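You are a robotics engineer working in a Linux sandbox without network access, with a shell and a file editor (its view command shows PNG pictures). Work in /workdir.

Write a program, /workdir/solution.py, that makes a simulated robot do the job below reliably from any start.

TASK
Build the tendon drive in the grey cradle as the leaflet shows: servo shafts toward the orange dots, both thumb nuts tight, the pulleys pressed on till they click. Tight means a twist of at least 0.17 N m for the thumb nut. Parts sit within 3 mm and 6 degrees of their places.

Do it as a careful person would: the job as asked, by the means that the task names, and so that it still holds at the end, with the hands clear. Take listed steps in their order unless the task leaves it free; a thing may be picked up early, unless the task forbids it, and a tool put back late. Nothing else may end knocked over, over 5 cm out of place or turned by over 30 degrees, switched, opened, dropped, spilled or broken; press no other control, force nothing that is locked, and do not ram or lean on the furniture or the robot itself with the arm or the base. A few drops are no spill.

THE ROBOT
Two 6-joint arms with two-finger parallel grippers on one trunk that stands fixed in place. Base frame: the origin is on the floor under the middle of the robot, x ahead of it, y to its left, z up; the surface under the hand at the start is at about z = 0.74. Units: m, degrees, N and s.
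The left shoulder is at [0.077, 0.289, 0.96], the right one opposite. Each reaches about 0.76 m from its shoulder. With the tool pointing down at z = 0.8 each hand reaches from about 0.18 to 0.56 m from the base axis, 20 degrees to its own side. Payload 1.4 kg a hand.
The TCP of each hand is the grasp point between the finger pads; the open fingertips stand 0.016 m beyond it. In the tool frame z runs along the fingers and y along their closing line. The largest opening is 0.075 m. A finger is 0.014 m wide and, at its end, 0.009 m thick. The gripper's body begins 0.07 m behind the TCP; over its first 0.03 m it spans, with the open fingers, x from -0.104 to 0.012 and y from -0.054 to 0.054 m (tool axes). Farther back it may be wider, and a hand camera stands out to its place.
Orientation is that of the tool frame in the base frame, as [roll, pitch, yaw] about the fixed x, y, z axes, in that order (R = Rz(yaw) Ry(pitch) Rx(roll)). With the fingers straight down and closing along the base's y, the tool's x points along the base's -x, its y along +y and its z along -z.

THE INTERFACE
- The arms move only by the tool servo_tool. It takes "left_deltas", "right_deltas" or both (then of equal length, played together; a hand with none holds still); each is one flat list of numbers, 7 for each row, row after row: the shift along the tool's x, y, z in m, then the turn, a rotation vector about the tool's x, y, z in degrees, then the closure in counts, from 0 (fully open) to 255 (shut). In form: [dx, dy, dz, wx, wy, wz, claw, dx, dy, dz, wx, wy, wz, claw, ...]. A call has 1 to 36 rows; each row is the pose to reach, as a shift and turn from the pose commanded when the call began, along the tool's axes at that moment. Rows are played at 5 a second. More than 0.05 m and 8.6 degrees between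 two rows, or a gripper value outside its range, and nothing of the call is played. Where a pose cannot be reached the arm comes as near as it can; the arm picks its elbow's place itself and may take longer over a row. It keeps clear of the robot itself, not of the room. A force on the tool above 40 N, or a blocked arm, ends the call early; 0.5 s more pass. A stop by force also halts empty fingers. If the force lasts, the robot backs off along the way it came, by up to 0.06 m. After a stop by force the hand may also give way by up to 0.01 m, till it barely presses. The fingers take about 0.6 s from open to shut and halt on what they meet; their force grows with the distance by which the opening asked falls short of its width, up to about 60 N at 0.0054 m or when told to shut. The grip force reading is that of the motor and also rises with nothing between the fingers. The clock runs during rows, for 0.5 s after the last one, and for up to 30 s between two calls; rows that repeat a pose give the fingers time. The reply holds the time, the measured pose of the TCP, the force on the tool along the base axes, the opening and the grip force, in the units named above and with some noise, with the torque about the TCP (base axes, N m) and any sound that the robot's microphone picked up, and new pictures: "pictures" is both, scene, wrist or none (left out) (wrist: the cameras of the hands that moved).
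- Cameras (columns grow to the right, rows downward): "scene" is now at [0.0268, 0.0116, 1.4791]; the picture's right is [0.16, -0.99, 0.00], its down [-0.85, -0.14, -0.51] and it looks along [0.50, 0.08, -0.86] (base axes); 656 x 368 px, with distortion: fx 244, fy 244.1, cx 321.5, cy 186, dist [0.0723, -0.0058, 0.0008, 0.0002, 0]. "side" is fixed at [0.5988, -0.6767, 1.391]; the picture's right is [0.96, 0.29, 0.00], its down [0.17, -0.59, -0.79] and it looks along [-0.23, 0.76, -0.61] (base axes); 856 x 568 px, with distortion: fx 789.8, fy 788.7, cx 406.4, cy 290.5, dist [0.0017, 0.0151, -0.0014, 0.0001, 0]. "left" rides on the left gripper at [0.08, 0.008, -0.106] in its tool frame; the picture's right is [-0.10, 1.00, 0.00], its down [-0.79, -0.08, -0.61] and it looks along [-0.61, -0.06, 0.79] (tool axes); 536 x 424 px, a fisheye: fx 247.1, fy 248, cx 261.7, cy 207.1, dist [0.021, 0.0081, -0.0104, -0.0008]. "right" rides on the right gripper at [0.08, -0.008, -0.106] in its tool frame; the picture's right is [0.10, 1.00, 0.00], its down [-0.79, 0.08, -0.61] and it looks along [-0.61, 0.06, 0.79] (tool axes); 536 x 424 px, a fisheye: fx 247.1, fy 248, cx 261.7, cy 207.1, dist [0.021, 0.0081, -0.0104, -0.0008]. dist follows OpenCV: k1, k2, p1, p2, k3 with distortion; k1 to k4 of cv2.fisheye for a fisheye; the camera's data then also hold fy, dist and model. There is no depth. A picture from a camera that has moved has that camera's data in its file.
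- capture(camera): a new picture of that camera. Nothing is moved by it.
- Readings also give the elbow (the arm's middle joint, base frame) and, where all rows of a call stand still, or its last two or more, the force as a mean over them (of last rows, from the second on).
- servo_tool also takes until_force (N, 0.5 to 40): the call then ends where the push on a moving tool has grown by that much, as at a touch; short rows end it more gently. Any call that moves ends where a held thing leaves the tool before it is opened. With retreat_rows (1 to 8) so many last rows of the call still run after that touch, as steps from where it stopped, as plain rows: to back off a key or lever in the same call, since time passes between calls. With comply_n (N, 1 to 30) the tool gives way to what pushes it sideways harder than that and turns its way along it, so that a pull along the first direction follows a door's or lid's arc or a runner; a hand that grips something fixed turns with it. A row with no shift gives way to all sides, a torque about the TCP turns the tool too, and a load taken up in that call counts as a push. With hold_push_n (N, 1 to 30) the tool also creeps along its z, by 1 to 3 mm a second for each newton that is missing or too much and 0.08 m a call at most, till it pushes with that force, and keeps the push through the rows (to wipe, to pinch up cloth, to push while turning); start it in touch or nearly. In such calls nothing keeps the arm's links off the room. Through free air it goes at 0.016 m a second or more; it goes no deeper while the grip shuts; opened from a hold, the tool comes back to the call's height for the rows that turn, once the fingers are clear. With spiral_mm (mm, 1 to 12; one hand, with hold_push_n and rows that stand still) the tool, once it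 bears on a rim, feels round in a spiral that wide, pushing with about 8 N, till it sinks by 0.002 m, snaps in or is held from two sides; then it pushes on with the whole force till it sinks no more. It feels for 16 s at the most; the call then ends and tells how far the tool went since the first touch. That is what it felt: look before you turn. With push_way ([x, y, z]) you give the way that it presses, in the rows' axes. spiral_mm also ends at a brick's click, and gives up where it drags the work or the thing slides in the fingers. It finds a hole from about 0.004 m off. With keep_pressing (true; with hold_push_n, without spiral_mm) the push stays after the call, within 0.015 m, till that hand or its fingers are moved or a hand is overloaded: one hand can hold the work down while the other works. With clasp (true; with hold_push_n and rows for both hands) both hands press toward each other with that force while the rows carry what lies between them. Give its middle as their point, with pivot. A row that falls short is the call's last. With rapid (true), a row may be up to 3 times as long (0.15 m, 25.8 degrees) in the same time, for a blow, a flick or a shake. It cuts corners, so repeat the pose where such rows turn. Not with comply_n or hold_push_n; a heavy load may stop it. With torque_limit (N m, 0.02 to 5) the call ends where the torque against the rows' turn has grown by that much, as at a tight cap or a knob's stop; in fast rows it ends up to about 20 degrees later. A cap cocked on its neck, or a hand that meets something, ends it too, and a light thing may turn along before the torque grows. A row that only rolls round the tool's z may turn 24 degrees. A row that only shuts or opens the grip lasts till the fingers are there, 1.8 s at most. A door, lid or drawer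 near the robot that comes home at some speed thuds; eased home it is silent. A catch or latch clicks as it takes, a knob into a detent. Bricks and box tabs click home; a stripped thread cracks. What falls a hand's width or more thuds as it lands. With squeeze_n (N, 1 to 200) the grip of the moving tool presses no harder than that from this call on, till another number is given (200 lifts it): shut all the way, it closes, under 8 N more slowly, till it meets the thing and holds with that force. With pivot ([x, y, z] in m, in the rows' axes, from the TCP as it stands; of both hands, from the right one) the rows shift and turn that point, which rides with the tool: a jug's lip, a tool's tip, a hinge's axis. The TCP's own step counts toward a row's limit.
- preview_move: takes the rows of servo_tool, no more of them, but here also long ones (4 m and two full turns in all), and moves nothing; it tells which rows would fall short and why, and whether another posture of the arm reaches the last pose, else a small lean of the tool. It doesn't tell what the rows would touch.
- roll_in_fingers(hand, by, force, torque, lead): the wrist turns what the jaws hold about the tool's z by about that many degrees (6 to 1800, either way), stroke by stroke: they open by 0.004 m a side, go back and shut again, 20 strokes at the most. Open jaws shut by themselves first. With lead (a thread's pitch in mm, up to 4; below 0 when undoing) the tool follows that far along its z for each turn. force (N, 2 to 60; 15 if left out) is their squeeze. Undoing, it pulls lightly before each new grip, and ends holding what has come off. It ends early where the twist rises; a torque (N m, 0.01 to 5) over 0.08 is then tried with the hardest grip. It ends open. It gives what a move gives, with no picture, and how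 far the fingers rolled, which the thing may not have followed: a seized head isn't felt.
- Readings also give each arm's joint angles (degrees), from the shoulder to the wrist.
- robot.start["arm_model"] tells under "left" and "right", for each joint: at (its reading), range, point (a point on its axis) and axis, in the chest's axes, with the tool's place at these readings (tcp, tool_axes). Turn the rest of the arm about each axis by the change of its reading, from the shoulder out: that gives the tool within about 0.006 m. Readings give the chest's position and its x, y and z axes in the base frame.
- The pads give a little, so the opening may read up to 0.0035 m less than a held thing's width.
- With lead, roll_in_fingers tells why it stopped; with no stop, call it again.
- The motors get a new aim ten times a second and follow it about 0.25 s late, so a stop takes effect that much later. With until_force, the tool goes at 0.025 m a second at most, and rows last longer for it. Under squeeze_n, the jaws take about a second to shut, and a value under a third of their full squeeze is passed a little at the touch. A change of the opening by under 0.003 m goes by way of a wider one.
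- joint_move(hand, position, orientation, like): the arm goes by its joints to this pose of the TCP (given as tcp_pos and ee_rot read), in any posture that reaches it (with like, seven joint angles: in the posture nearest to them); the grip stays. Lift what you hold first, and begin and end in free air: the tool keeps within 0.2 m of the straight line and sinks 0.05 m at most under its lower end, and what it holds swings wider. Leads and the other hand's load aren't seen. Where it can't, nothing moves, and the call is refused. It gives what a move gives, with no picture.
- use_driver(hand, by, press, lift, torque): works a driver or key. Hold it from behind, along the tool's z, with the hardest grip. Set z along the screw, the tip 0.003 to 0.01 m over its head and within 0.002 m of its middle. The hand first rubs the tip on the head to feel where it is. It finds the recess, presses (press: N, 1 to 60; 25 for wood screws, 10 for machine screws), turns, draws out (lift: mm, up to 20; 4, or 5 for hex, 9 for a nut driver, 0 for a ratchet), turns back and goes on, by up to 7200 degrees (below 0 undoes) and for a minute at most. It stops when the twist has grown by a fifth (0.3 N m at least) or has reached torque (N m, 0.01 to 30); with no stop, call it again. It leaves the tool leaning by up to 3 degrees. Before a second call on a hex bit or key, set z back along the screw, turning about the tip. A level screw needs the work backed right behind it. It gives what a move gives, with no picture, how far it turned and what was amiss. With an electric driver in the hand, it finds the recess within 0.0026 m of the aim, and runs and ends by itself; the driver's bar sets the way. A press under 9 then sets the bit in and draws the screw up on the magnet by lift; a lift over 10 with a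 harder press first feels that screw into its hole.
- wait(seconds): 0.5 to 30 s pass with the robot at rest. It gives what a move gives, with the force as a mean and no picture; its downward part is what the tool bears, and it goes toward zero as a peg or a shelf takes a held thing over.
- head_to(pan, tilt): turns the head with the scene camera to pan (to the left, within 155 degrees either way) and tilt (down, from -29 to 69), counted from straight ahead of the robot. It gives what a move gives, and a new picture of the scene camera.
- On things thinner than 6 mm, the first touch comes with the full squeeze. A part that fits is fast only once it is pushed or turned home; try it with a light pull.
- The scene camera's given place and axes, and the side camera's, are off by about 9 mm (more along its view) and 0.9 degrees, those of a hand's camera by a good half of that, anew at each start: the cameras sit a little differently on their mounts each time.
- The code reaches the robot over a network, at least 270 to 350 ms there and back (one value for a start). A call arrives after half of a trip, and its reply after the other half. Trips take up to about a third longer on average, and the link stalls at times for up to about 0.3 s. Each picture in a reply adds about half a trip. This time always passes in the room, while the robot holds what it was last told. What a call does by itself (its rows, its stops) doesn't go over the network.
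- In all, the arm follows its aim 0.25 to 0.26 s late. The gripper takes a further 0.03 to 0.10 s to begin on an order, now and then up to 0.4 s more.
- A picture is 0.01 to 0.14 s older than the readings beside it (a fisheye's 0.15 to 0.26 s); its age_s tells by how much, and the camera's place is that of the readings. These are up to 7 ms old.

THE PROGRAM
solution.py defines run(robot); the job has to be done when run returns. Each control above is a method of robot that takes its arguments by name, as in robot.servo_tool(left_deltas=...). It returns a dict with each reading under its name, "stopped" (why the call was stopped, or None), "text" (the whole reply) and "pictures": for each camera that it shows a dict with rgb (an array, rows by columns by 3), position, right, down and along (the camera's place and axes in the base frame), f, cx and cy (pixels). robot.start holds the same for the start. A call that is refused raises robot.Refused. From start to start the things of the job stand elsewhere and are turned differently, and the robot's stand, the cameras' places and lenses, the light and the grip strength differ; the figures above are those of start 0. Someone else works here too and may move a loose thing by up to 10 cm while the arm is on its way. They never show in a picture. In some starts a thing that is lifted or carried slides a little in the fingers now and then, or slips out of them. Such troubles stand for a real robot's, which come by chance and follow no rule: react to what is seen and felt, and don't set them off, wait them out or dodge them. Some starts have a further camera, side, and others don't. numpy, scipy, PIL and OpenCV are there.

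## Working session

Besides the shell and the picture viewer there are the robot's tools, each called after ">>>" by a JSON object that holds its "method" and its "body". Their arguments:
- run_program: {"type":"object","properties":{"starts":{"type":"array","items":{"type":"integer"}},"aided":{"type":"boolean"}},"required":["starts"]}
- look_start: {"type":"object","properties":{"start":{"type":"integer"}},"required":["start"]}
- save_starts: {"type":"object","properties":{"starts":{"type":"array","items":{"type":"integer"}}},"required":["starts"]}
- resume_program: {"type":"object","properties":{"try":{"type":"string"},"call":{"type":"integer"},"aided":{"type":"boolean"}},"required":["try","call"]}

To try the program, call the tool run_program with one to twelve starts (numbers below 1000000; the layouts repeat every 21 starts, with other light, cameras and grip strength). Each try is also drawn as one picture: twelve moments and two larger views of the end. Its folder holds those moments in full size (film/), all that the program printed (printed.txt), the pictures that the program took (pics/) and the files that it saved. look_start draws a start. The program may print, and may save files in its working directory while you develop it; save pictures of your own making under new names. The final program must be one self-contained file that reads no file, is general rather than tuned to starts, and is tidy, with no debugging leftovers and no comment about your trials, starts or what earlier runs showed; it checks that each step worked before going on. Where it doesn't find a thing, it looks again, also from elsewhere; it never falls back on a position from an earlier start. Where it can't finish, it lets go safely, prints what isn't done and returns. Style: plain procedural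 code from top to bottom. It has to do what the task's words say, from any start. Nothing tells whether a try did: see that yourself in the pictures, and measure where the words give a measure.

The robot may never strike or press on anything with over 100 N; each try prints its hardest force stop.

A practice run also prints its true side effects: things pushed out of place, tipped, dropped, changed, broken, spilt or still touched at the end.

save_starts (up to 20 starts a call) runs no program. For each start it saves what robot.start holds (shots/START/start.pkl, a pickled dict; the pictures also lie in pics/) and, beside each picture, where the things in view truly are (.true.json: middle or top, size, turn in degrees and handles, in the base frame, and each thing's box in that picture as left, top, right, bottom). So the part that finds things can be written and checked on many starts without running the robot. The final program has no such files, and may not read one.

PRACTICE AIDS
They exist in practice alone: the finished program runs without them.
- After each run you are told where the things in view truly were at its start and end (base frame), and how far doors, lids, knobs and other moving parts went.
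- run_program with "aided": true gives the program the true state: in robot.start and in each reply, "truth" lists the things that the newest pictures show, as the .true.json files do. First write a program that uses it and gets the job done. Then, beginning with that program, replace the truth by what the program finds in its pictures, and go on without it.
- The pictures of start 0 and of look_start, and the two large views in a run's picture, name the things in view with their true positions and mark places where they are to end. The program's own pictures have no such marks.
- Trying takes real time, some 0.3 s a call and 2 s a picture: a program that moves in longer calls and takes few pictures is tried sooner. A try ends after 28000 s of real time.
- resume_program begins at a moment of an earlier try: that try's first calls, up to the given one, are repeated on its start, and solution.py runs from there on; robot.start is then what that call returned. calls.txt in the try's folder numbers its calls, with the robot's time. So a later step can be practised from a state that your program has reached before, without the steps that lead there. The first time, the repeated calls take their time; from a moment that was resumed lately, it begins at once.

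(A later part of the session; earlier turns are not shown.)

```bash
cd /workdir && cat dev/src/7_handling.py dev/src/8_run.py dev/devtail.py; cat dev/s.py; cat tmp/t34.py; cat tmp/t21.py
```

```text
# ---------------------------------------------------------------- taking and putting parts

CARRYING_GRIP = 32
IN_FINGERS = (0.7, 0.3, 2.0, 0.5, 1.5, 0.5)
AFTER_TOUCH = (2.0, 0.5, 0.2, 0.5, 1.5, 0.5)


def inspect(job, move):
    """Measures the part of a move and its neighbours with a hand's camera. Gives the part."""
    thing, kind = move["thing"], move["thing"]["kind"]
    job["loose"] = without(job["loose"], thing)
    view = look_at(job, middle_of(thing), move["arm"], thing["pose"] @ move["approach"])
    found = identify(view, thing, job["built"] + job["loose"], kind in job["drops"]) if view else dict(thing, share=0.0)
    note("  inspect", round(found["share"], 2), mm(middle_of(found) - middle_of(thing)), round(apart(found["pose"], thing["pose"])[1]), found["fall"])  # dev
    view and show("inspect", view, [found], job["built"])  # dev
    if found["share"] < SURE:
        job["in vain"][kind].append(middle_of(thing))
        raise Setback(f"the {kind} is not where it was")
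    for other in job["loose"]:
        if other["kind"] == "rest" and kind == "plate" and not other.get("bare"):
            other["pose"] = raised(found["pose"], -REST_HEIGHT)
        elif other["kind"] != "rest" and apart(other["pose"], found["pose"])[0] < 0.13:
            seen = locate(view, other, job["built"] + job["loose"] + [found], 0.012, 10, ON_TABLE_NEARBY)
            other.update(dict(seen, pose=raised(seen["pose"], (other["pose"] - seen["pose"])[2, 3])) if seen["share"] > 0.7 else {})
    job["loose"].append(dict(found, measured=True))
    return job["loose"][-1]


def measure_load(job, arm, view):
    """Fits the held part in a picture. Till it has touched the work, it may have slid in the fingers."""
    tool, load = tool_of(arm), arm["load"]
    about = frame(carry(tool, PADS), yawed(yaw_of(tool[:, 1:]) - 90))
    spread, slides = (AFTER_TOUCH, [0]) if load["touched"] else (IN_FINGERS, [0, 0.004, 0.008, -0.004])
    fits = [fit([view], thing_at(load["kind"], raised(tool @ load["taken"], -slide)), job["built"] + job["loose"], about, spread, (4, 3, 2, 2))
            for slide in slides]
    seen = fits[np.argmax([each["share"] - 10 * abs(slide) for each, slide in zip(fits, slides)])]
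    change = inv(about) @ seen["pose"] @ inv(tool @ load["taken"]) @ about  # dev
    note("    load", [round(each["share"], 2) for each in fits], mm(change[:3, 3]), np.round(np.degrees(rotvec(change)), 1), "gap", mm(gap_of(arm)), truth_miss(arm, seen))  # dev
    show("load", view, [seen], job["built"])  # dev
    if seen["share"] > 0.3:
        load["pose"] = inv(tool) @ seen["pose"]


def clearance_at(arm, pose):
    """How high over the table the gripper is at a pose."""
    return gripper_at(pose, gap_of(arm))[:, 2].min() - TABLE


def touch_table(arm, pose):
    """Sets the open fingertips lightly on the table under a pose, and trims the arm's readings by that. Gives the change."""
    on_table = raised(pose, -clearance_at(arm, pose))
    steer(arm, on_table, 0.005)
    go(arm, bearing(arm, on_table, 3.5), 0.004)
    change = -clearance_at(arm, tool_of(arm))
    note("    table", mm(-change), arm["reply"][arm["hand"] + "_wrist_force"])  # dev
    arm["trim"] = raised(arm["trim"], change)
    go(arm, raised(tool_of(arm), 0.005))
    return change


def take(arm, move, pose):
    """Grips the part that lies at a pose and lifts it."""
    target = pose @ move["approach"]
    settle(arm, target, 0.0012)
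    grip(arm, CARRYING_GRIP)
    note("  gripped", mm(gap_of(arm)), mm(move["width"]), arm["reply"][arm["hand"] + "_grip_force"], mm((tool_of(arm) - target)[:3, 3]))  # dev
    if abs(gap_of(arm) - move["width"] + 0.001) > 0.004:
        raise Setback(f"the fingers missed the {move['thing']['kind']}")
    taken = frame((inv(tool_of(arm)) @ target)[:3, 3] * [1, 0, 1]) @ inv(move["grasp"])
    arm["load"] = dict(thing_at(move["thing"]["kind"], taken), taken=taken, touched=False, opening=move["gap"], origin=move["origin"])
    go(arm, raised(aim_of(arm), HOVER), 0.015)


def fetch(job, move):
    """Comes down on the part of a move, sighting it from above and from between the fingers, and takes it up."""
    arm, thing, approach = move["arm"], move["thing"], move["approach"]
    job["loose"] = without(job["loose"], thing)
    others, height_spread = job["built"] + job["loose"], 2.0
    make_way(job, arm)
    arm["opening"] = move["gap"]
    travel(arm, raised(thing["pose"] @ approach, HOVER))
    above = look(arm)
    thing = locate(above, thing, others, 0.008, 0)
    note("  sight", round(thing["share"], 2), mm((thing["pose"] - move["thing"]["pose"])[:3, 3]), truth_miss(arm, thing))  # dev
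    show("above", above, [thing], others)  # dev
    if thing["share"] < 0.4:
        raise Setback(f"the {thing['kind']} is not where it was")
    settle(arm, raised(thing["pose"] @ approach, 0.02), 0.002)
    if clearance_at(arm, thing["pose"] @ approach) < 0.005:
        above["pose"], height_spread = raised(above["pose"], touch_table(arm, thing["pose"] @ approach)), 0.3
        thing = locate(above, thing, others, 0.008, 0)
    else:
        steer(arm, raised(thing["pose"] @ approach, 0.003), 0.008)
    close, about, spread = look(arm), frame(middle_of(thing)), (3, 3, height_spread, 0.01, 0.01, 3)
    alone = fit([close], thing, others, about, spread, (8, 5, 3, 2, 2))  # dev
    if fit([close], thing, others, about, spread, (8, 5, 3, 2, 2))["share"] < 0.12:
        show("close", close, [alone], others)  # dev
        raise Setback(f"the {thing['kind']} is not where it was")
    before = thing  # dev
    thing = fit([above, close], thing, others, about, spread, (8, 5, 3, 2, 2))
    note("  sight", round(alone["share"], 2), round(thing["share"], 2), mm((alone["pose"] - before["pose"])[:3, 3]), mm((thing["pose"] - before["pose"])[:3, 3]), truth_miss(arm, thing))  # dev
    show("close", close, [thing], others)  # dev
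    for rest in loose_of(job, "rest") if thing["kind"] == "plate" else ():
        rest["bare"] = True
    move["origin"] = thing["pose"] @ approach @ inv(move["grasp"])
    take(arm, move, thing["pose"])


def holding_at(arm, pose):
    """The tool's pose that has the held part at a pose."""
    return pose @ inv(arm["load"]["pose"])


def let_go(arm, opening):
    """Takes the strain off the arm, opens the fingers and lifts them clear."""
    if arm["load"]:
        go(arm, tool_of(arm))
    arm["load"] = None
    open_to(arm, opening)
    go(arm, raised(tool_of(arm), 0.04), 0.015)


def set_down(job, arm, goal):
    """Lowers the held part over a pose till it or the fingers touch, and lets it go."""
    kind, opening = arm["load"]["kind"], arm["load"]["opening"]
    travel(arm, raised(holding_at(arm, goal), HOVER))
    measure_load(job, arm, look(arm))
    low = raised(holding_at(arm, goal), max(0, -clearance_at(arm, holding_at(arm, goal))))
    steer(arm, raised(low, 0.008))
    steer(arm, low, 0.005)
    go(arm, bearing(arm, low, 3.5), 0.004)
    note("  set down", mm((load_of(arm)["pose"] - goal)[:3, 3]))  # dev
    let_go(arm, opening)
    if goal[2, 2] > 0.9:
        job["loose"].append(dict(thing_at(kind, frame(goal[:3, 3], yawed(yaw_of(goal)))), measured=True))
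    else:
        job["drops"][kind] = goal[:3, 3]
    show("down", look(arm), job["loose"][-1:], [])  # dev


# ---------------------------------------------------------------- fitting parts in the cradle

ENTRY = {"servo": 0.018, "plate": 0.0165, "nut": 0.0117, "pulley": 0.006}  # how high over its place a part first meets the work
HOME = {"servo": 0.009, "plate": 0.0045, "nut": 0.009}  # under what height it is home; a pulley must click
PRESS = {"servo": 4, "plate": 5, "nut": 3, "pulley": 16}
PROBES = ((0, 0), (0, 0), (0, 0), (2, 0), (-2, 0), (0, 1.5), (0, -1.5), (4, 0), (-4, 0), (0, 0), (2, 0), (-2, 0))  # mm along and across the view
TIGHT = 0.33  # the twist to which the nuts are turned, over that of a free one, in N m


def look_at_work(job, arm):
    """A picture of the cradle, by which the arm's readings are trimmed."""
    view, cradle = look(arm), job["built"][0]
    others = job["built"] + job["loose"] + ([load_of(arm)] if arm["load"] else [])
    about = frame([*tool_of(arm)[:2, 3], TABLE + 0.03])
    seen = fit([view], cradle, others, about, (2, 2, 2, 0.5, 0.5, 0.5), (8, 5, 3, 2, 2))
    change = inv(about) @ cradle["pose"] @ inv(seen["pose"]) @ about  # dev
    note("    work", round(seen["share"], 2), mm(change[:3, 3]), np.round(np.degrees(rotvec(change)), 1))  # dev
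    if seen["share"] > 0.4:
        arm["trim"] = cradle["pose"] @ inv(seen["pose"]) @ arm["trim"]
    return dict(view, pose=tool_of(arm) @ arm["mount"])


def miss_of(arm, goal):
    """How far the held part lies from a goal."""
    return (load_of(arm)["pose"] - goal)[:3, 3]


def report(arm, goal, tag):  # dev
    note("   ", tag, mm((load_of(arm)["pose"] - goal)[:3, 3]), np.round(np.degrees(rotvec(inv(goal) @ load_of(arm)["pose"])), 1), "F", arm["reply"][arm["hand"] + "_wrist_force"], "click" * arm["clicked"])  # dev


def insert(job, arm, goal):
    """Lowers the held part into its place and presses it home. Where it lands on the work instead, that
    tells how low it sits in the fingers, and the camera tells how to aim better."""
    kind, load, lead = arm["load"]["kind"], arm["load"], np.zeros(3)
    entry, arm["trim"] = ENTRY[kind], np.eye(4)
    travel(arm, raised(holding_at(arm, goal), entry + 0.025))
    measure_load(job, arm, look_at_work(job, arm))
    steer(arm, holding_at(arm, raised(goal, entry + 0.008)))
    measure_load(job, arm, look_at_work(job, arm))
    for probe in PROBES:
        aim = frame(lead + yawed(yaw_of(tool_of(arm)[:, 1:]) - 90) @ [*probe, 0] / 1e3) @ goal
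        settle(arm, holding_at(arm, raised(aim, entry + 0.004)))
        report(arm, goal, "lined")  # dev
        arm["clicked"] = False
        steer(arm, holding_at(arm, raised(aim, entry - 0.003)), 0.003)
        go(arm, bearing(arm, holding_at(arm, raised(aim, entry)), 3), 0.004)
        report(arm, goal, "landed")  # dev
        if miss_of(arm, goal)[2] < entry - 0.003 or kind == "pulley":
            go(arm, bearing(arm, holding_at(arm, raised(aim, 0)), PRESS[kind]), 0.005)
            report(arm, goal, "pressed")  # dev
            if arm["clicked"] if kind == "pulley" else miss_of(arm, goal)[2] < HOME[kind] and np.linalg.norm(miss_of(arm, aim)[:2]) < 0.005:
                return
            go(arm, bearing(arm, holding_at(arm, raised(aim, entry)), 2), 0.008)
        load["taken"] = load["pose"] = inv(tool_of(arm)) @ raised(load_of(arm)["pose"], entry - miss_of(arm, goal)[2])
        load["touched"] = True
        measure_load(job, arm, look_at_work(job, arm))
        report(arm, goal, "stuck")  # dev
        lead = np.clip(-0.5 * miss_of(arm, aim), -0.0012, 0.0012) * [1, 1, 0]
        go(arm, raised(tool_of(arm), 0.009), 0.008)
    raise Setback(f"the {kind} does not go in")


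def turn_gently(arm, begin, axis, degrees, limit):
    """Turns the held nut clockwise in small steps till the twist stays over a limit. Gives the readings."""
    twists = []
    for angle in range(5, degrees + 1, 5):
        play(arm, [spun(begin, axis, -angle)] * 3)
        twists.append(arm["reply"][arm["hand"] + "_torque"][2])
        if len(twists) > 1 and np.mean(twists[-2:]) > limit:
            break
    note("    twists", twists, true_yaw(arm, axis) if limit < 9 else "")  # dev
    return twists


def screw_down(arm, move):
    """Runs the nut down its stud stroke by stroke with a light grip, and tightens it with a hard one."""
    axis, stroke = move["goal"][:3, 3], min(round(STROKE_COST / move["ease"]), 210)
    begin = raised(move["goal"] @ move["grasp"], 0.003)
    angles = np.linspace(0, -stroke, int(stroke / 22) + 2)
    free = np.median(turn_gently(arm, bearing(arm, holding_at(arm, raised(move["goal"], 0.0057)), 2), axis, 35, np.inf))
    turned, seated, twists, arm["load"] = 35, False, [], None
    for _ in range(4000 // stroke + 8):
        open_to(arm, move["width"] + 0.01)
        play(arm, [spun(begin, axis, angle) for angle in angles[angles > -turned][::-1]], rapid=True)
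        steer(arm, begin)
        grip(arm, 200 if seated else 25)
        if abs(gap_of(arm) - move["width"] + 0.001) > 0.004:
            raise Setback("the nut is no longer on its stud")
        if seated:
            more = turn_gently(arm, aim_of(arm), axis, min(stroke, 80), free + TIGHT)
            twists, turned = twists + more, 5 * len(more)
            if np.mean(twists[-2:]) > free + TIGHT or len(twists) > 40 and np.mean(twists[-6:]) > free + 0.7 * TIGHT:
                return
            seated = np.mean(twists[-6:]) > free + 0.08
        else:
            seated, twists = play(arm, [spun(begin, axis, angle) for angle in angles[1:]], rapid=True, torque_limit=0.15), []
            turned = (yaw_of(begin[:, 1:]) - yaw_of(tool_of(arm)[:, 1:]) + 20) % 360 - 19
            note("    stroke", stroke, round(turned), seated, arm["reply"][arm["hand"] + "_torque"][2], mm(gap_of(arm)), mm((tool_of(arm) - spun(begin, axis, -turned))[:3, 3]))  # dev
    raise Setback("the nut does not come tight")


def seen_in_cradle(job, arm, thing):
    """Where the hand's camera sees a part that should be in its place, and whether it is there."""
    view = look_at_work(job, arm)
    seen = fit([view], thing, job["built"] + job["loose"], thing["pose"], (3, 3, 3, 2, 2, 3), (6, 4, 3, 2))
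    note("  check", round(seen["share"], 2), mm((seen["pose"] - thing["pose"])[:3, 3]), np.round(np.degrees(rotvec(inv(thing["pose"]) @ seen["pose"])), 1), truth_miss(arm, thing))  # dev
    show("check", view, [seen], job["built"])  # dev
    return seen["pose"][:3, 3], seen["share"] > 0.35 and apart(seen["pose"], thing["pose"])[0] < 0.003


def install(job, move):
    """Fits the held part and looks whether it sits; if not, it is taken up and fitted again."""
    arm, kind, goal = move["arm"], move["thing"]["kind"], move["goal"]
    placed = dict(thing_at(kind, goal), place=move["place"])
    for attempt in range(3):
        insert(job, arm, goal)
        if kind == "nut":
            screw_down(arm, move)
        let_go(arm, move["width"] + LOOSE)
        position, sits = seen_in_cradle(job, arm, placed)
        if sits:
            job["built"].append(placed)
            return
        if kind == "nut" or attempt == 2:
            raise Setback(f"the {kind} does not sit in its place")
        go(arm, raised(frame(position, goal[:3, :3]) @ move["grasp"], 0.01), 0.015)
        take(arm, dict(move, approach=move["grasp"]), frame(position, goal[:3, :3]))


# ---------------------------------------------------------------- the job

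def move_next(job, kind):
    """Takes one part of a kind to its place, or a step toward it."""
    things = seek(job, kind)
    move = plan_move(job, [thing for thing in things if any(thing["fall"])][:1] or things)
    for _ in range(2):
        tell(move)  # dev
        arm = move["arm"]
        move = plan_move(job, [inspect(job, move)])
        if move["arm"] is arm:
            break
    tell(move)  # dev
    if np.isinf(move["cost"]):
        raise Setback(f"the {kind} is out of the hands' reach")
    fetch(job, move)
    checkpoint(job, move, "held")  # dev
    if move["place"] is None:
        set_down(job, move["arm"], move["goal"])
    else:
        install(job, move)


def recover(job, arm):
    """Frees a hand after a setback. A part that it still holds goes back to where it came from."""
    load = arm["load"]
    if load and gap_of(arm) > 0.01:
        go(arm, raised(tool_of(arm), 0.03), 0.015)
        set_down(job, arm, load["origin"])
    else:
        if load:
            job["drops"][load["kind"]], job["in vain"][load["kind"]] = np.array([*tool_of(arm)[:2, 3], TABLE]), []
        arm["load"] = None
        let_go(arm, max(0.035, gap_of(arm) + 0.01) if gap_of(arm) < 0.06 else 0.075)
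        show("setback", look(arm), [], [])  # dev


def attempt(job, step, *arguments):
    """Does a step; after a setback, frees the hands. Tells whether the step worked."""
    try:
        step(job, *arguments)
        return True
    except (Setback, job["robot"].Refused) as setback:
        print(setback)
        note("SETBACK", setback)  # dev
    for _, arm in itertools.product(range(3), job["arms"]):
        try:
            if not arm["parked"]:
                recover(job, arm)
                park(arm)
        except (Setback, job["robot"].Refused) as setback:
            print(setback)
            note("SETBACK", setback)  # dev
    return False


def run(robot):
    job = {"robot": robot, "arms": [new_arm(robot, hand) for hand in SIDE], "built": [], "loose": [],
           "ground": np.zeros(GRID.shape[:2], np.float32), "drops": {}, "in vain": {kind: [] for kind in PLACES}}
    if attempt(job, calibrate) or attempt(job, calibrate):
        build(job)
    undone = [f"{len(missing(job, kind))} x {kind}" for kind in PLACES if missing(job, kind)]
    print("Not done: " + ", ".join(undone) if undone else "The tendon drive is built.")


def build(job):
    for kind in PLACES:
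        for _ in range(2 * len(PLACES[kind]) + 6):
            if missing(job, kind):
                checkpoint(job, None, kind)  # dev
                attempt(job, move_next, kind)
        if missing(job, kind):
            break
    attempt(job, make_way)
    checkpoint(job, None, "end")  # dev


# ================================================================ development only
import pickle, time, traceback
DEV = {"calls": 0, "shown": 0, "time": 0.0, "log": [], "notes": open("notes.txt", "w")}
np.set_printoptions(suppress=True, linewidth=200, legacy="1.25")


def mm(value, digits=1):
    return np.round(np.asarray(value) * 1e3, digits)


def note(*words):
    print("%d %.0fs" % (DEV["calls"], DEV["time"]), *words, file=DEV["notes"], flush=True)


def sound(arm):
    return [line for line in arm["reply"]["text"].split("\n") if not any(line.startswith(key) for key in ("time_s", "left_", "right_", "chest", "head"))]


CP = {0:(.436,0),1:(.486,.05),2:(.436,0),3:(.486,0),4:(.486,.05),5:(.436,0),6:(.385,.15),7:(.436,0),8:(.536,0),9:(.486,.05),10:(.436,.15),11:(.486,.15),12:(.486,0),13:(.385,.05),14:(.486,0),15:(.436,.05),16:(.486,0),17:(.436,.10),18:(.385,.10),19:(.385,.05),20:(.436,.10)}
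TRUE_NAMES = {"servo": ("servo", 0.025), "plate": ("clamp plate", 0.0025), "nut": ("thumb nut", 0.0065), "pulley": ("tendon pulley", 0.007)}


def truth_miss(arm, thing):
    truth, job = arm["reply"].get("truth"), DEV.get("job")
    if not truth or not job:
        return ""
    cradle = job["built"][0]["pose"]
    if "CP" not in DEV:
        DEV["CP"] = min(CP.values(), key=lambda p: np.linalg.norm(cradle[:2, 3] - p))
    name, height = TRUE_NAMES[thing["kind"]]
    mine = carry(frame([*DEV["CP"], 0.74]) @ inv(cradle) @ thing["pose"], [0, 0, height])
    near = [t for t in truth if t["name"] == name]
    if not near:
        return "no truth"
    t = min(near, key=lambda t: np.linalg.norm(mine - t["centre"]))
    return "ERR %s true %s tilt %s" % (mm(mine - t["centre"]), mm(np.subtract(t["centre"], [*DEV["CP"], 0.74 + height]), 1), t["tilt"])


def true_yaw(arm, axis, new=True):
    if "truth" not in arm["robot"].start:
        return 0
    if new:
        look(arm)
    return ([round(t["yaw"]) for t in arm["reply"].get("truth", []) if t["name"] == "thumb nut" and abs(t["centre"][1] - axis[1]) < 0.03 and t["centre"][2] > 0.78] + [None])[0]


def tell(move):
    g = move["thing"]["pose"] @ move["approach"]
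    more = "/%.0f/r%.0f/s%.0f" % (carry(move["grasp"], PADS)[1] * 1e3, np.degrees(np.arcsin(g[2, 1])), apart(move["grasp"], move["approach"])[1]) if move["thing"]["kind"] == "plate" else "e" * bool(move["width"] > 0.05)
    note("MOVE", move["thing"]["kind"] + (str(move["thing"]["fall"]).replace(" ", "") if any(move["thing"]["fall"]) else ""), mm(move["thing"]["pose"][:2, 3], 0), round(yaw_of(move["thing"]["pose"])), move["arm"]["hand"], "tilt", "%.0f%s" % (np.degrees(np.arcsin(-g[2, 0])), more),
         "width", mm(move["width"]), "->", move["place"], mm(move["goal"][:2, 3], 0), round(yaw_of(move["goal"])), "cost", round(move["cost"], 1))


def show(tag, view, things, others=()):
    scale = 2
    image = cv2.resize((255 * (np.clip(view["rgb"] * 0.85, 0, 255) / 255) ** 0.7).astype(np.uint8), None, fx=scale, fy=scale, interpolation=cv2.INTER_CUBIC)
    for thing in things:
        own, _, _, weight = edges_of(view, thing, list(things) + list(others), 3.0)
        for (u, v), w in zip((project(view, carry(thing["pose"], own)) + 0.5) * scale - 0.5, weight):
            cv2.circle(image, (int(u * 16), int(v * 16)), 10, (0, 255, 0) if w > 0.9 else (0, 160, 255), -1, cv2.LINE_AA, 4)
    name = "v%03d_%s" % (DEV["calls"], tag)
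    cv2.imwrite(name + ".jpg", image[..., ::-1], [cv2.IMWRITE_JPEG_QUALITY, 88])
    slim = {key: value for key, value in view.items() if key in ("pose", "lens", "gap")}
    DEV["log"].append({"show": name, "view": slim, "picture": DEV["picture"], "things": pickle.loads(pickle.dumps(list(things))), "others": pickle.loads(pickle.dumps(list(others))),
                       "arms": {arm["hand"]: pickle.loads(pickle.dumps({key: arm[key] for key in ("mount", "offsets", "trim", "load")})) for arm in DEV.get("arms", ())}})


def checkpoint(job, move, tag):
    note("CHECKPOINT", tag)
    DEV["job"] = job
    robot = job["robot"]
    for holder in (job, *job["arms"]):
        holder["robot"] = None
    for arm in job["arms"]:
        arm["reply"] = dict(arm["reply"], pictures={})
    pickle.dump((job, move), open("state%03d.pkl" % DEV["calls"], "wb"))
    for holder in (job, *job["arms"]):
        holder["robot"] = robot


def restore(robot, name):
    job, move = pickle.loads(name) if isinstance(name, bytes) else pickle.load(open(name, "rb"))
    for holder in (job, *job["arms"]):
        holder["robot"] = robot
    DEV["arms"], DEV["job"] = job["arms"], job
    return job, move


class Logged:
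    def __init__(self, robot):
        self.robot, self.start, self.Refused = robot, robot.start, robot.Refused

    def __getattr__(self, name):
        def call(**words):
            reply = getattr(self.robot, name)(**words)
            DEV["calls"] += 1
            DEV["time"] = reply.get("time_s", DEV["time"])
            for camera, picture in reply.get("pictures", {}).items():
                DEV["picture"] = dict(picture, rgb=cv2.imencode(".png", picture["rgb"])[1])
            DEV["log"].append({"call": DEV["calls"], "name": name, "words": words, "reply": dict(reply, pictures={})})
            return reply
        return call


real_run, real_new_arm = run, new_arm


def new_arm(robot, hand):
    arm = real_new_arm(robot, hand)
    DEV.setdefault("arms", []).append(arm)
    return arm


def run(robot):
    began = time.time()
    try:
        real_run(Logged(robot))
    except Exception:
        note(traceback.format_exc())
        print(traceback.format_exc().splitlines()[-1][:150])
    finally:
        pickle.dump(DEV["log"], open("log.pkl", "wb"))
        print("calls", DEV["calls"], "sim", DEV["time"], "real", round(time.time() - began), "cpu", round(time.process_time()))
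import sys,glob,re
# s.py run : one line per move
for f in sorted(glob.glob(f'/workdir/runs/{sys.argv[1]}*/notes.txt')):
    print('==',f.split('/')[3]);line=''
    last=None
    for l in open(f):
        l=re.sub(r'\s+',' ',l.replace('[ ','[')).strip();w=l.split(' ')
        if len(w)<3 or not w[0].isdigit(): continue
        k=w[2]
        if k=='MOVE': last=re.sub(r' width \S+','',' '.join(w[3:])).replace('left','L').replace('right','R').replace('tilt ','t').replace('cost ','c').replace('. ',' ').replace('.]',']');last=w[0]+' '+re.sub(r'(-> \S+) \[.*\] \S+',r'\1',last)
        elif k in('inspect','sight'): line+=' %s%s'%(k[0],w[3])
        elif k=='table': line+=' T'+w[3]
        elif k=='gripped': line+=' g'+w[3]
        elif k=='landed': line+=' L'+l.split(']')[0].split(' ')[-1]
        elif k=='pressed': line+=' P'+l.split(']')[0].split(' ')[-1]+('!' if 'click' in l else '')
        elif k=='stroke': line+='.' if 'False' in l else '|'
        elif k=='twists' and len(sys.argv)>2: line+=' '+' '.join(w[3:]).replace(', ',',')
        elif k in('check','SETBACK','set'):
            print(last,line,k[:5],' '.join(w[3:]).split('] ')[0][:70] if k!='SETBACK' else ' '.join(w[3:])[-60:] if 'stopped' not in l else l[l.index('):')+2:][:30]);line='';last=w[0]
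import sys;sys.path.insert(0,'/workdir/dev')
from lib import *
run=sys.argv[1];C=calls(run);a,b=int(sys.argv[2]),int(sys.argv[3])
cmd={h:None for h in SIDE}
for c in sorted(C):
    r=C[c]['reply'];w=C[c]['words'];h=w.get('hand') or ('left' if 'left_deltas' in w else 'right')
    if C[c]['name']=='joint_move': cmd[h]=frame(w['position'],Rotation.from_euler('xyz',w['orientation'],degrees=True).as_matrix())
    elif C[c]['name']=='servo_tool' and cmd[h] is not None:
        d=w[h+'_deltas'][-7:];cmd[h]=cmd[h]@frame(d[:3],rot(np.radians(d[3:6])))
    if a<=c<=b and C[c]['name']!='head_to':
        j=np.array(r[h+'_joint angles']);
        print(c,C[c]['name'][:5],h[0],len(w.get(h+'_deltas',[]))//7,'cmd',np.round(joints_for(h,cmd[h]),1),'read',j[[0,1,3,4,5,6]],mm(r[h+'_tcp_pos'],0),r[h+'_wrist_force'],' '.join(l[:150] for l in r['text'].split('\n') if 'stopped' in l or 'reach' in l or 'thud' in l or 'heard' in l).replace('the commanded pose is now the measured one','').replace('hand out of reach, approached as far as the arm can',''))
    if r['stopped'] or 'out of reach' in r['text']: cmd[h]=read_pose(r,h)
import sys;sys.path.insert(0,'/workdir/dev')
from lib import *
def fake_job(s):
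    T=truth_things(s);cx,cy=CP[s]
    ground=np.zeros(GRID.shape[:2],np.float32);ground[GRID[...,1]>cy+0.42]=0.4;ground[GRID[...,0]<cx-0.155]=0.0001
    ground=np.maximum(ground,np.clip((GRID[...,0]-cx-0.275)*3.5,0,0.4)*(GRID[...,1]>cy-0.17)*(GRID[...,1]<cy+0.17)).astype(np.float32);ground[(GRID[...,1]<cy-0.42)]=0.05
    return dict(arms=[dict(hand=h,offsets=np.zeros(6)) for h in SIDE],built=T[:1],loose=T[1:],ground=ground)
def describe(m):
    g=m['thing']['pose']@m['approach'];tilt=np.degrees(np.arcsin(-g[2,0]));roll=np.degrees(np.arcsin(g[2,1]));kind=m['thing']['kind'];h=m['grasp']
    skew=apart(m['approach'],m['grasp'])[1]
    return '%s%s%.0f%s(%.0f)'%(m['arm']['hand'][0].upper(),'*' if m['place'] is None else '',tilt,'/%.0f/r%.0f/s%.0f'%((h[1,3]+0.008*h[1,2])*1e3,roll,skew) if kind=='plate' else 'e' if m['width']>0.05 else '',m['cost'])
if __name__=='__main__':
  kinds=[a for a in sys.argv[1:] if not a.isdigit()] or list(PLACES)
  for s in [int(a) for a in sys.argv[1:] if a.isdigit()] or range(21):
    job=fake_job(s);out=[];t0=time.time()
    for kind in PLACES:
        out.append('| '+kind[:2])
        if kind not in kinds:
            job['loose']=[t for t in job['loose'] if t['kind']!=kind];job['built']+=[dict(thing_at(kind,job['built'][0]['pose']@p),place=n) for n,p in enumerate(PLACES[kind])];continue
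        while missing(job,kind) and any(t['kind']==kind for t in job['loose']) and len(out)<25:
            m=plan_move(job,[t for t in job['loose'] if t['kind']==kind])
            if np.isinf(m['cost']): out.append('FAIL');job['loose']=[t for t in job['loose'] if t['kind']!=kind];break
            out.append(describe(m))
            job['loose']=[t for t in job['loose'] if t is not m['thing']]
            if m['place'] is None: job['loose'].append(thing_at(kind,m['goal']))
            else: job['built'].append(dict(thing_at(kind,m['goal']),place=m['place']))
    print(s,' '.join(out),'%.0fs'%(time.time()-t0),flush=True)
```

```bash
cd /workdir && python3 dev/s.py 024; ls runs | tail -8
```

```text
== 024_start21
27 servo [375 269] 118 L t5 -> 1 c1.2  i0.85 s0.83 s0.75 g19.6 L19.5 L9.1 P0.2 check 0.73 [-0.2 -0.2 -0.1
63 servo [346 -44] -77 L t-0 -> 2 c6.2  i0.92 s0.87 s0.71 g18.9 L8.8 P-1.1 check 0.62 [-0. -0.8 0. 
93 servo [519 -4] -59 L t20 -> 0 c7.6  i0.79 s0.75 s0.71 g19.2 L10.5 P-0.6 check 0.76 [-0.2 -0.1 -0.2
124 plate [614 53] -4 L t-20/0/r-12/s0 -> None c17.2  i0.97 s0.98 T0.3 s0.77 g45.7 set down [-1.8 1.1 12.8]
154 plate [479 232] 150 L t10/20/r0/s0 -> 0 c6.4  i0.97 s0.92 T-1.1 s0.89 g45.2 L9.1 P-0.3 check 0.97 [-0.7 0.4 0.1
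190 nut [382 -167] 0 R t-0 -> 0 c2.9  i0.9 s0.84 T-1.5 s0.33 g23.7 L5.7 P5.2..........| check 0.93 [-0.1 0.2 0.1
317 nut [415 -233] 0 R t25 -> 1 c8.0  i0.95 s0.81 T-1.5 s0.68 g23.9 L10.9 L12.5 L6.9 P5.7...............| check 0.95 [0.3 0. 0.2
491 pulley [487 -118] 0 R t-0 -> 0 c4.4  i0.93 s0.97 T-1.2 s0.59 g26.6 L P-3.5! check 0.94 [-0.3 0.3 -0.2
521 pulley [592 -111] 0 R t20 -> 1 c4.6  i0.92 s0.92 T-0.0 s0.59 g26.8 L3.4 P! check 0.97 [-0. -0.2 -0.2
554 pulley [666 -87] 0 R t40 -> None c10.7  i0.97 s0.91 T-0.4 s0.35 g26.7 set down [0.4 3. 2.1]
583 pulley [352 167] 90 L t-0 -> 2 c1.8  i0.87 s0.87 T-0.5 s0.6 g27.3 L5.9 P-1.5! check 0.83 [-0.3 0.2 -0. 
== 024_start25
27 servo [377 60] 62 L t5 -> 1 c1.2  i0.73 s0.84 s0.79 g19.2 L8.5 P-1.9 check 0.74 [-0.3 0. -0.2
57 servo [515 302] -117 L t-0 -> 2 c8.0  i0.75 s0.84 s0.81 g19.1 L8.1 P0.7 check 0.54 [-0.2 -0.2 -0.1
89 servo [489 -121] -112 R t-0 -> None c13.2  i0.85 s0.8 s0.78 g18.8 set down [-1.3 -0.8 2.8]
116 servo [380 39] -31 L t10 -> 0 c6.6  i0.71 s0.71 s0.73 g19.4 L16.2 L7.8 P1.3 check 0.77 [-0.3 0.1 -0.2
155 plate [667 93] -23 R t50/-84/r0/s0 -> None c21.8  i0.99 s0.99 s0.97 g45.2 set down [0.3 0.5 0.6]
184 plate [382 40] 0 L t10/20/r0/s0 -> 0 c7.3  i0.97 s0.93 T-0.4 s0.82 g45.3 L8.3 P-0.8 check 0.95 [0.4 -0.2 0.2
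213 nut [537 194] 0 L t-0 -> 1 c3.0  i0.96 s0.93 T-0.6 s0.72 g23.8 L13.1 L12.4 L6.8 P6.1..........| check 0.8 [0.1 0.2 0.1
354 nut [699 -164] 0 R t45 -> None c13.3  i0.91 s0.03 SETBA the nut is not where it was
365 nut [610 -159] 0 R t30 -> 0 c7.8  i0.84 s0.79 T0.1 s0.63 g23.7 L P5.4...........| check 0.97 [0.3 0.1 0.3
522 pulley [421 -106] 0 L t-0 -> 2 c3.4  i0.92 s0.83 T9.7 s0.41 SETBA  the force on the tool passed 
534  SETBA  the force on the tool passed 
546 pulley [406 -103] 0 L t-0 -> 2 c2.3  i0.91 s0.8 T1.1 s0.59 g27.1 L-1.4 P-6.6! check 0.92 [-0.4 0.1 -0. 
581 pulley [590 -112] 0 R t20 -> 1 c4.6  i0.99 s0.96 T0.2 s0.68 g26.8 L6.8 P2.2 L1.1 P-3.3! check 0.94 [-0.6 -0.3 -0.5
628 pulley [713 -47] 0 R t52 -> None c14.2  i1.0 s0.94 T0.2 s0.68 g27.0 set down [0.3 -0.7 -1. ]
656 pulley [383 102] 70 L t15 -> 0 c3.5  i0.86 s0.91 T-0.5 s0.57 g26.9 L0.6 P-4.8! check 0.79 [-0.6 0.1 -0.2
== 024_start29
26 servo [543 211] -108 L t25 -> 1 c3.2  i0.65 s0.82 s0.84 g18.8 L5.7 P-0.6 check 0.97 [-0.2 -0.4 -0.2
58 servo [580 268] -4 L t20 -> 2 c7.4  i0.85 s0.8 s0.77 g18.7 L31.9 L8.9 P1.3 check 0.62 [-0.2 -0.2 -0.2
94 servo [634 151] -16 L t35 -> 0 c8.6  i0.9 s0.85 s0.9 g19.4 L8.2 P0.2 check 0.73 [-0.1 -0.1 -0.2
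125 plate [677 -81] 5 L t-20/-40/r0/s0 -> 0 cinf  i0.92 SETBA the plate is out of the hands' reach
135 plate [678 -82] 5 L t-20/-40/r0/s0 -> 0 cinf  i0.93 SETBA the plate is out of the hands' reach
145 plate [679 -86] 5 L t-20/-40/r0/s0 -> 0 cinf  i0.83 SETBA the plate is out of the hands' reach
155 plate [677 -81] 5 L t-20/-40/r0/s0 -> 0 cinf  i0.93 SETBA the plate is out of the hands' reach
165 plate [677 -81] 5 L t-20/-40/r0/s0 -> 0 cinf  i0.92 SETBA the plate is out of the hands' reach
175 plate [677 -81] 5 L t-20/-40/r0/s0 -> 0 cinf  i0.92 SETBA the plate is out of the hands' reach
185 plate [677 -81] 5 L t-20/-40/r0/s0 -> 0 cinf  i0.91 SETBA the plate is out of the hands' reach
195 plate [678 -81] 5 L t-20/-40/r0/s0 -> 0 cinf  i0.9 SETBA the plate is out of the hands' reach
== 024_start30
26 servo [431 228] -30 L t5 -> 2 c2.2  i0.81 s0.79 s0.77 g18.8 L8.6 P0.6 check 0.8 [-0.1 -0.2 -0.1
55 servo [439 344] 51 L t10 -> 0 c2.7  i0.85 s0.76 s0.79 g19.1 L7.4 P-0.2 check 0.82 [-0.2 -0.3 -0.1
84 servo [686 288] -157 L t40 -> None c14.4  i0.79 s0.78 s0.66 g19.6 set down [-1.3 -0.2 -2. ]
106 servo [446 295] -120 L t5 -> 1 c6.4  i0.84 s0.83 s0.85 g19.1 L7.6 P-0.5 check 0.6 [-0.1 -0.4 -0. 
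135 plate [618 149] -2 L t20/0/r12/s0 -> None c16.2  i0.97 s0.96 T0.4 s0.86 g45.1 set down [-2.5 -0.6 8.8]
164 plate [478 267] 90 L t10/20/r0/s0 -> 0 c6.4  i0.97 s0.91 T-0.5 s0.88 g45.0 L8.5 P0.3 check 0.96 [-0.9 0.6 0.4
194 nut [437 -209] 0 R t10 -> 0 c4.2  i0.94 s0.93 T-2.1 s0.74 g23.6 L7.3 P5.9..........| check 0.97 [0.1 0.2 0.1
321 nut [505 -105] 0 L t30 -> 1 c7.4  i0.88 s0.83 T3.5 SETBA the nut is not where it was
339 nut [504 -105] 0 L t30 -> 1 c7.4  i0.83 s0.79 T3.0 SETBA the nut is not where it was
359 nut [505 -105] 0 L t30 -> 1 c7.4  i0.86 s0.81 T3.0 SETBA the nut is not where it was
377 nut [505 -105] 0 L t30 -> 1 c7.4  i0.85 s0.8 T2.4 SETBA the nut is not where it was
394 nut [505 -105] 0 L t30 -> 1 c7.4  i0.89 s0.8 T2.3 SETBA the nut is not where it was
411 nut [505 -105] 0 L t30 -> 1 c7.9  i0.86 s0.69 T2.7 SETBA the nut is not where it was
431 nut [505 -105] 0 L t30 -> 1 c7.4  i0.84 s0.85 T2.6 SETBA the nut is not where it was
451 nut [505 -105] 0 L t30 -> 1 c7.9  i0.89 s0.78 T2.6 SETBA the nut is not where it was
469 nut [506 -105] 0 L t30 -> 1 c7.4  i0.82 s0.82 T2.4 SETBA the nut is not where it was
== 024_start33
26 servo [393 41] -122 R t15 -> 1 c1.9  i0.81 s0.85 s0.87 g18.8 L10.2 P-1.2 check 0.74 [-0.1 -1.5 -0.1
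56 servo [400 -65] 116 R t10 -> 0 c6.6  i0.72 s0.95 s0.85 g18.9 L L9.3 P0.6 check 0.75 [-0.1 -1. -0.1
95 servo [579 21] 95 L t45 -> None c15.4  i0.81 s0.79 s0.82 g19.2 set down [-0.9 0.5 -1.5]
119 servo [383 9] 60 L t10 -> 2 c7.0  i0.65 s0.64 s0.72 g19.1 L8.6 P-0.1 check 0.66 [-0.4 -0.5 -0.2
153 plate [674 7] 22 L t49/30/r8/s0 -> None c20.2  i0.89 s0.9 T0.1 s0.81 g45.3 set down [-0.4 -2.7 15. ]
182 plate [414 -309] -1 R t10/-20/r0/s0 -> 0 c6.9  i0.95 s0.91 T-0.6 s0.91 g44.9 L6.7 P-1.2 check 0.97 [-0.5 -0.3 -0.4
212 nut [529 -155] 0 R t5 -> 0 c3.7  i0.95 s0.81 T-0.1 s0.63 g23.3 L5.9 P5.7...........| check 0.96 [-0.3 0.2 0.1
345 nut [617 233] 0 L t20 -> 1 c6.2  i0.88 s0.79 T-0.3 s0.6 g23.8 L13.8 L5.9 P5.4..........| check 0.77 [0.2 -0.3 -0. 
498 pulley [366 -178] 0 R t-0 -> 0 c2.1  i0.86 s0.93 T-0.4 s0.6 g26.7 L P-0.6 L3.7 P1.3 L6.3 P3.2 L5.7 P2.4 L5.7 P2.6 L5.5 P2.7 L5.9 P3.1 L6.4 P3.1 L P2.4! check 0.93 [-0. -0.1 0.1
601 pulley [466 -185] 0 R t-0 -> 1 c2.2  i0.98 s0.99 T-0.2 s0.77 g26.8 L0.7 P-2.5! check 0.91 [-0.4 -0.1 -0. 
633 pulley [459 188] 0 L t-0 -> 2 c2.6  i0.95 s0.96 T-2.0 s0.71 g26.7 L6.7 P3.6 L6.1 P3.1 L0.1 P-3.2! check 0.95 [0. 0.4 0.2
== 024_start35
26 servo [432 -163] -142 R t10 -> 1 c1.7  i0.71 s0.68 s0.64 g19.1 SETBA  the held thing left the tool;
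45 servo [437 -158] -171 R t10 -> 1 c1.7  i0.65 s0.71 s0.66 g19.2 L5.8 P-1.8 check 0.59 [-0.3 -0.1 -0.2
73 servo [425 216] 163 L t5 -> None c13.0  i0.73 s0.71 s0.42 g18.9 set down [0.3 1.8 2.5]
102 servo [384 -55] 90 R t5 -> 0 c6.3  i0.94 s0.91 s0.82 g19.0 SETBA  the held thing left the tool;
119 servo [379 -59] 83 R t5 -> 0 c6.3  i0.94 s0.95 s0.81 g19.1 L18.8 L7.7 P0.5 check 0.5 [0. 1.2 0.1
157 servo [494 156] 99 L t-0 -> None c13.9  i0.85 s0.81 s0.52 g19.3 SETBA  the held thing left the tool;
178 servo [566 110] 83 L t40 -> None c15.7  i0.35 SETBA the servo is not where it was
180  SETBA the left arm did not get there: out of reach
184  SETBA the left arm did not get there: out of reach
186  SETBA the left arm did not get there: out of reach
191 servo [566 109] 83 L t40 -> None c15.8  i0.37 SETBA the servo is not where it was
193  SETBA  the arm was blocked; the comm
205 servo(90,0,0) [575 130] -7 L t46e -> None c9.7  i0.77 s0.67 T-1.1 SETBA  the arm was blocked; the comm
215  SETBA  the arm was blocked; the comm
216  SETBA  the arm was blocked; the comm
217  SETBA  the arm was blocked; the comm
218  SETBA  the arm was blocked; the comm
219  SETBA  the arm was blocked; the comm
220  SETBA  the arm was blocked; the comm
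229 servo(90,0,0) [534 132] 0 L t19e -> None c9.4  i0.73 s0.57 T-2.3 s0.38 g53.0 set down [0.2 0.5 1.1]
255 servo(90,0,0) [445 226] 1 L t-20e -> None c2.2  i0.62 s0.7 T-2.2 s0.22 g53.1 set down [-2.3 -0.4 -3. ]
023_start33
023_start35
024_start21
024_start25
024_start29
024_start30
024_start33
024_start35
```

```bash
cd /workdir && cat dev/lib.py dev/sv.py dev/n.sh; cat dev/build.py
```

```text
from tools import *
import time
def source(upto=9):
    out=''
    for f in sorted(glob.glob('/workdir/dev/src/*.py')):
        if int(os.path.basename(f)[0])<=upto: out+=open(f).read()
    return out.replace('#SHAPES#',open('/workdir/dev/shapes_param.py').read()+'SHAPES={k:make_shapes(k,p) for k,p in PAR.items()}\n')
open('/workdir/tmp/_all.py','w').write(source())
exec(compile(source(),'/workdir/tmp/_all.py','exec'))
CP={0:(.436,0),1:(.486,.05),2:(.436,0),3:(.486,0),4:(.486,.05),5:(.436,0),6:(.385,.15),7:(.436,0),8:(.536,0),9:(.486,.05),10:(.436,.15),11:(.486,.15),12:(.486,0),13:(.385,.05),14:(.486,0),15:(.436,.05),16:(.486,0),17:(.436,.10),18:(.385,.10),19:(.385,.05),20:(.436,.10)}
NAMES={'servo':'servo','clamp plate':'plate','tendon pulley':'pulley','thumb nut':'nut','plate rest':'rest'}
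def truth_things(s):
    seen={}
    for f in glob.glob(f'/workdir/shots/{s%21}/pics/*.true.json'):
        for t in json.load(open(f))['things']: seen[(t['name'],tuple(t['centre']))]=t
    out=[thing_at('cradle',frame([*CP[s%21],0.74]))]
    for k in sorted(seen):
        t=seen[k]
        if t['name'] in NAMES:
            b=thing_at(NAMES[t['name']],frame([*t['centre'][:2],0.754 if t['name']=='clamp plate' else 0.74],yawed(t['yaw']+90)));b['true']=b['pose'].copy();out.append(b)
    return out
def overlay(view,things,others=(),scale=3,crop=None,g=0.7,pixels=2.5,at=None):
    im=cv2.resize(gam(np.clip(view['rgb'].astype(np.float32)*0.85,0,255),g),None,fx=scale,fy=scale,interpolation=cv2.INTER_CUBIC);allp=[]
    for b in things:
        own,n,mix,w=edges_of(view,b,list(things)+list(others),pixels)
        uv=project(view,carry(b['pose'],own));allp.append(uv)
        for (u,v),ww in zip((uv+0.5)*scale-0.5,w): cv2.circle(im,(int(u*16),int(v*16)),12,(0,255,0) if ww>0.9 else (0,160,255),-1,cv2.LINE_AA,4)
    if crop is not None:
        allp=np.vstack(allp);c=((allp.min(0)+allp.max(0))/2*scale).astype(int) if len(allp) else np.array([0,0])
        if at is not None: c=(project(view,np.asarray(at))*scale).astype(int)
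        x=int(np.clip(c[0]-crop[0]//2,0,max(0,im.shape[1]-crop[0])));y=int(np.clip(c[1]-crop[1]//2,0,max(0,im.shape[0]-crop[1])))
        im=im[y:y+crop[1],x:x+crop[0]]
    return im
note=lambda *a:print(*a)
show=lambda *a:None
mm=lambda v,d=1:np.round(np.asarray(v)*1e3,d).tolist()
import pickle
def shown(run):
    L=pickle.load(open(glob.glob(f'/workdir/runs/{run}/log.pkl')[0],'rb'));out={}
    for e in L:
        if 'show' in e: out[e['show'][1:]]=e
    return out
def view_from(e):
    p=dict(e['picture'],rgb=cv2.imdecode(e['picture']['rgb'],1));v=dict(view_of(p),**e['view'])
    if 'gap' in v:
        hand=min(e['arms'],key=lambda h:abs(e['arms'][h]['mount'][1,3]-0.008*(1 if p.get('hand','left')=='left' else -1))) if False else None
    return v
def calls(run):
    return {e['call']:e for e in pickle.load(open(glob.glob(f'/workdir/runs/{run}/log.pkl')[0],'rb')) if 'call' in e}
def hand_view(run,name):
    e=shown(run)[name];c=calls(run)[int(name[:3])];hand='left' if 'left_deltas' in c['words'] else 'right'
    v=view_from(e);hide_fingers(v,e['arms'][hand]['mount'],v['gap']);v['tool']=v['pose']@inv(e['arms'][hand]['mount']);return v,e,c
def true_in(e,c,start,cradle):
    """truth things of a reply in my frame"""
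    T=cradle@inv(frame([*CP[start%21],0.74]));out=[]
    for t in c['reply'].get('truth',[]):
        if t['name'] in NAMES and t['name']!='plate rest':
            k=NAMES[t['name']];h={'nut':0.0064,'pulley':0.007,'servo':0.025,'plate':0.0025}[k]
            z=t['centre'][2]-h
            if abs(z-0.74)<0.0012: z=0.74
            out.append(dict(thing_at(k,T@frame([*t['centre'][:2],z],yawed(t['yaw']+90))),tilt=t['tilt']))
    return out
import sys;sys.path.insert(0,'/workdir/dev')
from tools import *
os.system("rm -f /workdir/tmp/a.png")
# sv.py run crop(x,y,w,h or -) scale cols names...
run,crop,scale,cols=sys.argv[1:5];ims=[];lab=[]
for n in sys.argv[5:]:
    r=run
    if ':' in n: r,n=n.split(':')
    f=sorted(glob.glob(f'/workdir/runs/{r}/v{n}*.jpg')+glob.glob(f'/workdir/runs/{r}/{n}*.png'))[0];im=np.array(Image.open(f).convert('RGB'))
    if crop!='-': x,y,w,h=map(int,crop.split(','));im=im[y:y+h,x:x+w]
    ims.append(im);lab.append(os.path.basename(f))
sheet(ims,'a',int(cols),float(scale),lab)
#!/bin/bash
# n.sh run [from] [to]
cut -c1-${W:-220} /workdir/runs/$1/notes.txt | sed 's/\[\"\(left\|right\) joints allow a turn about the tool.s z of//; s/np.float64//g' | awk -v a=${2:-0} -v b=${3:-99999} '($1+0>=a && $1+0<=b) || $1 !~ /^[0-9]+$/'
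import sys,glob,re
src=''.join(open(f).read() for f in sorted(glob.glob('/workdir/dev/src/*.py')))
if len(sys.argv)>1 and sys.argv[1]=='final':
    src=''.join(l for l in src.splitlines(True) if not l.rstrip().endswith('# dev'))
    src=re.sub(r'\n{4,}','\n\n\n',src)
else:
    for extra in sys.argv[1:]: src+='\n\n'+open(extra).read()
    src+=open('/workdir/dev/devtail.py').read()
open('/workdir/solution.py','w').write(src)
compile(src,'solution.py','exec')
```

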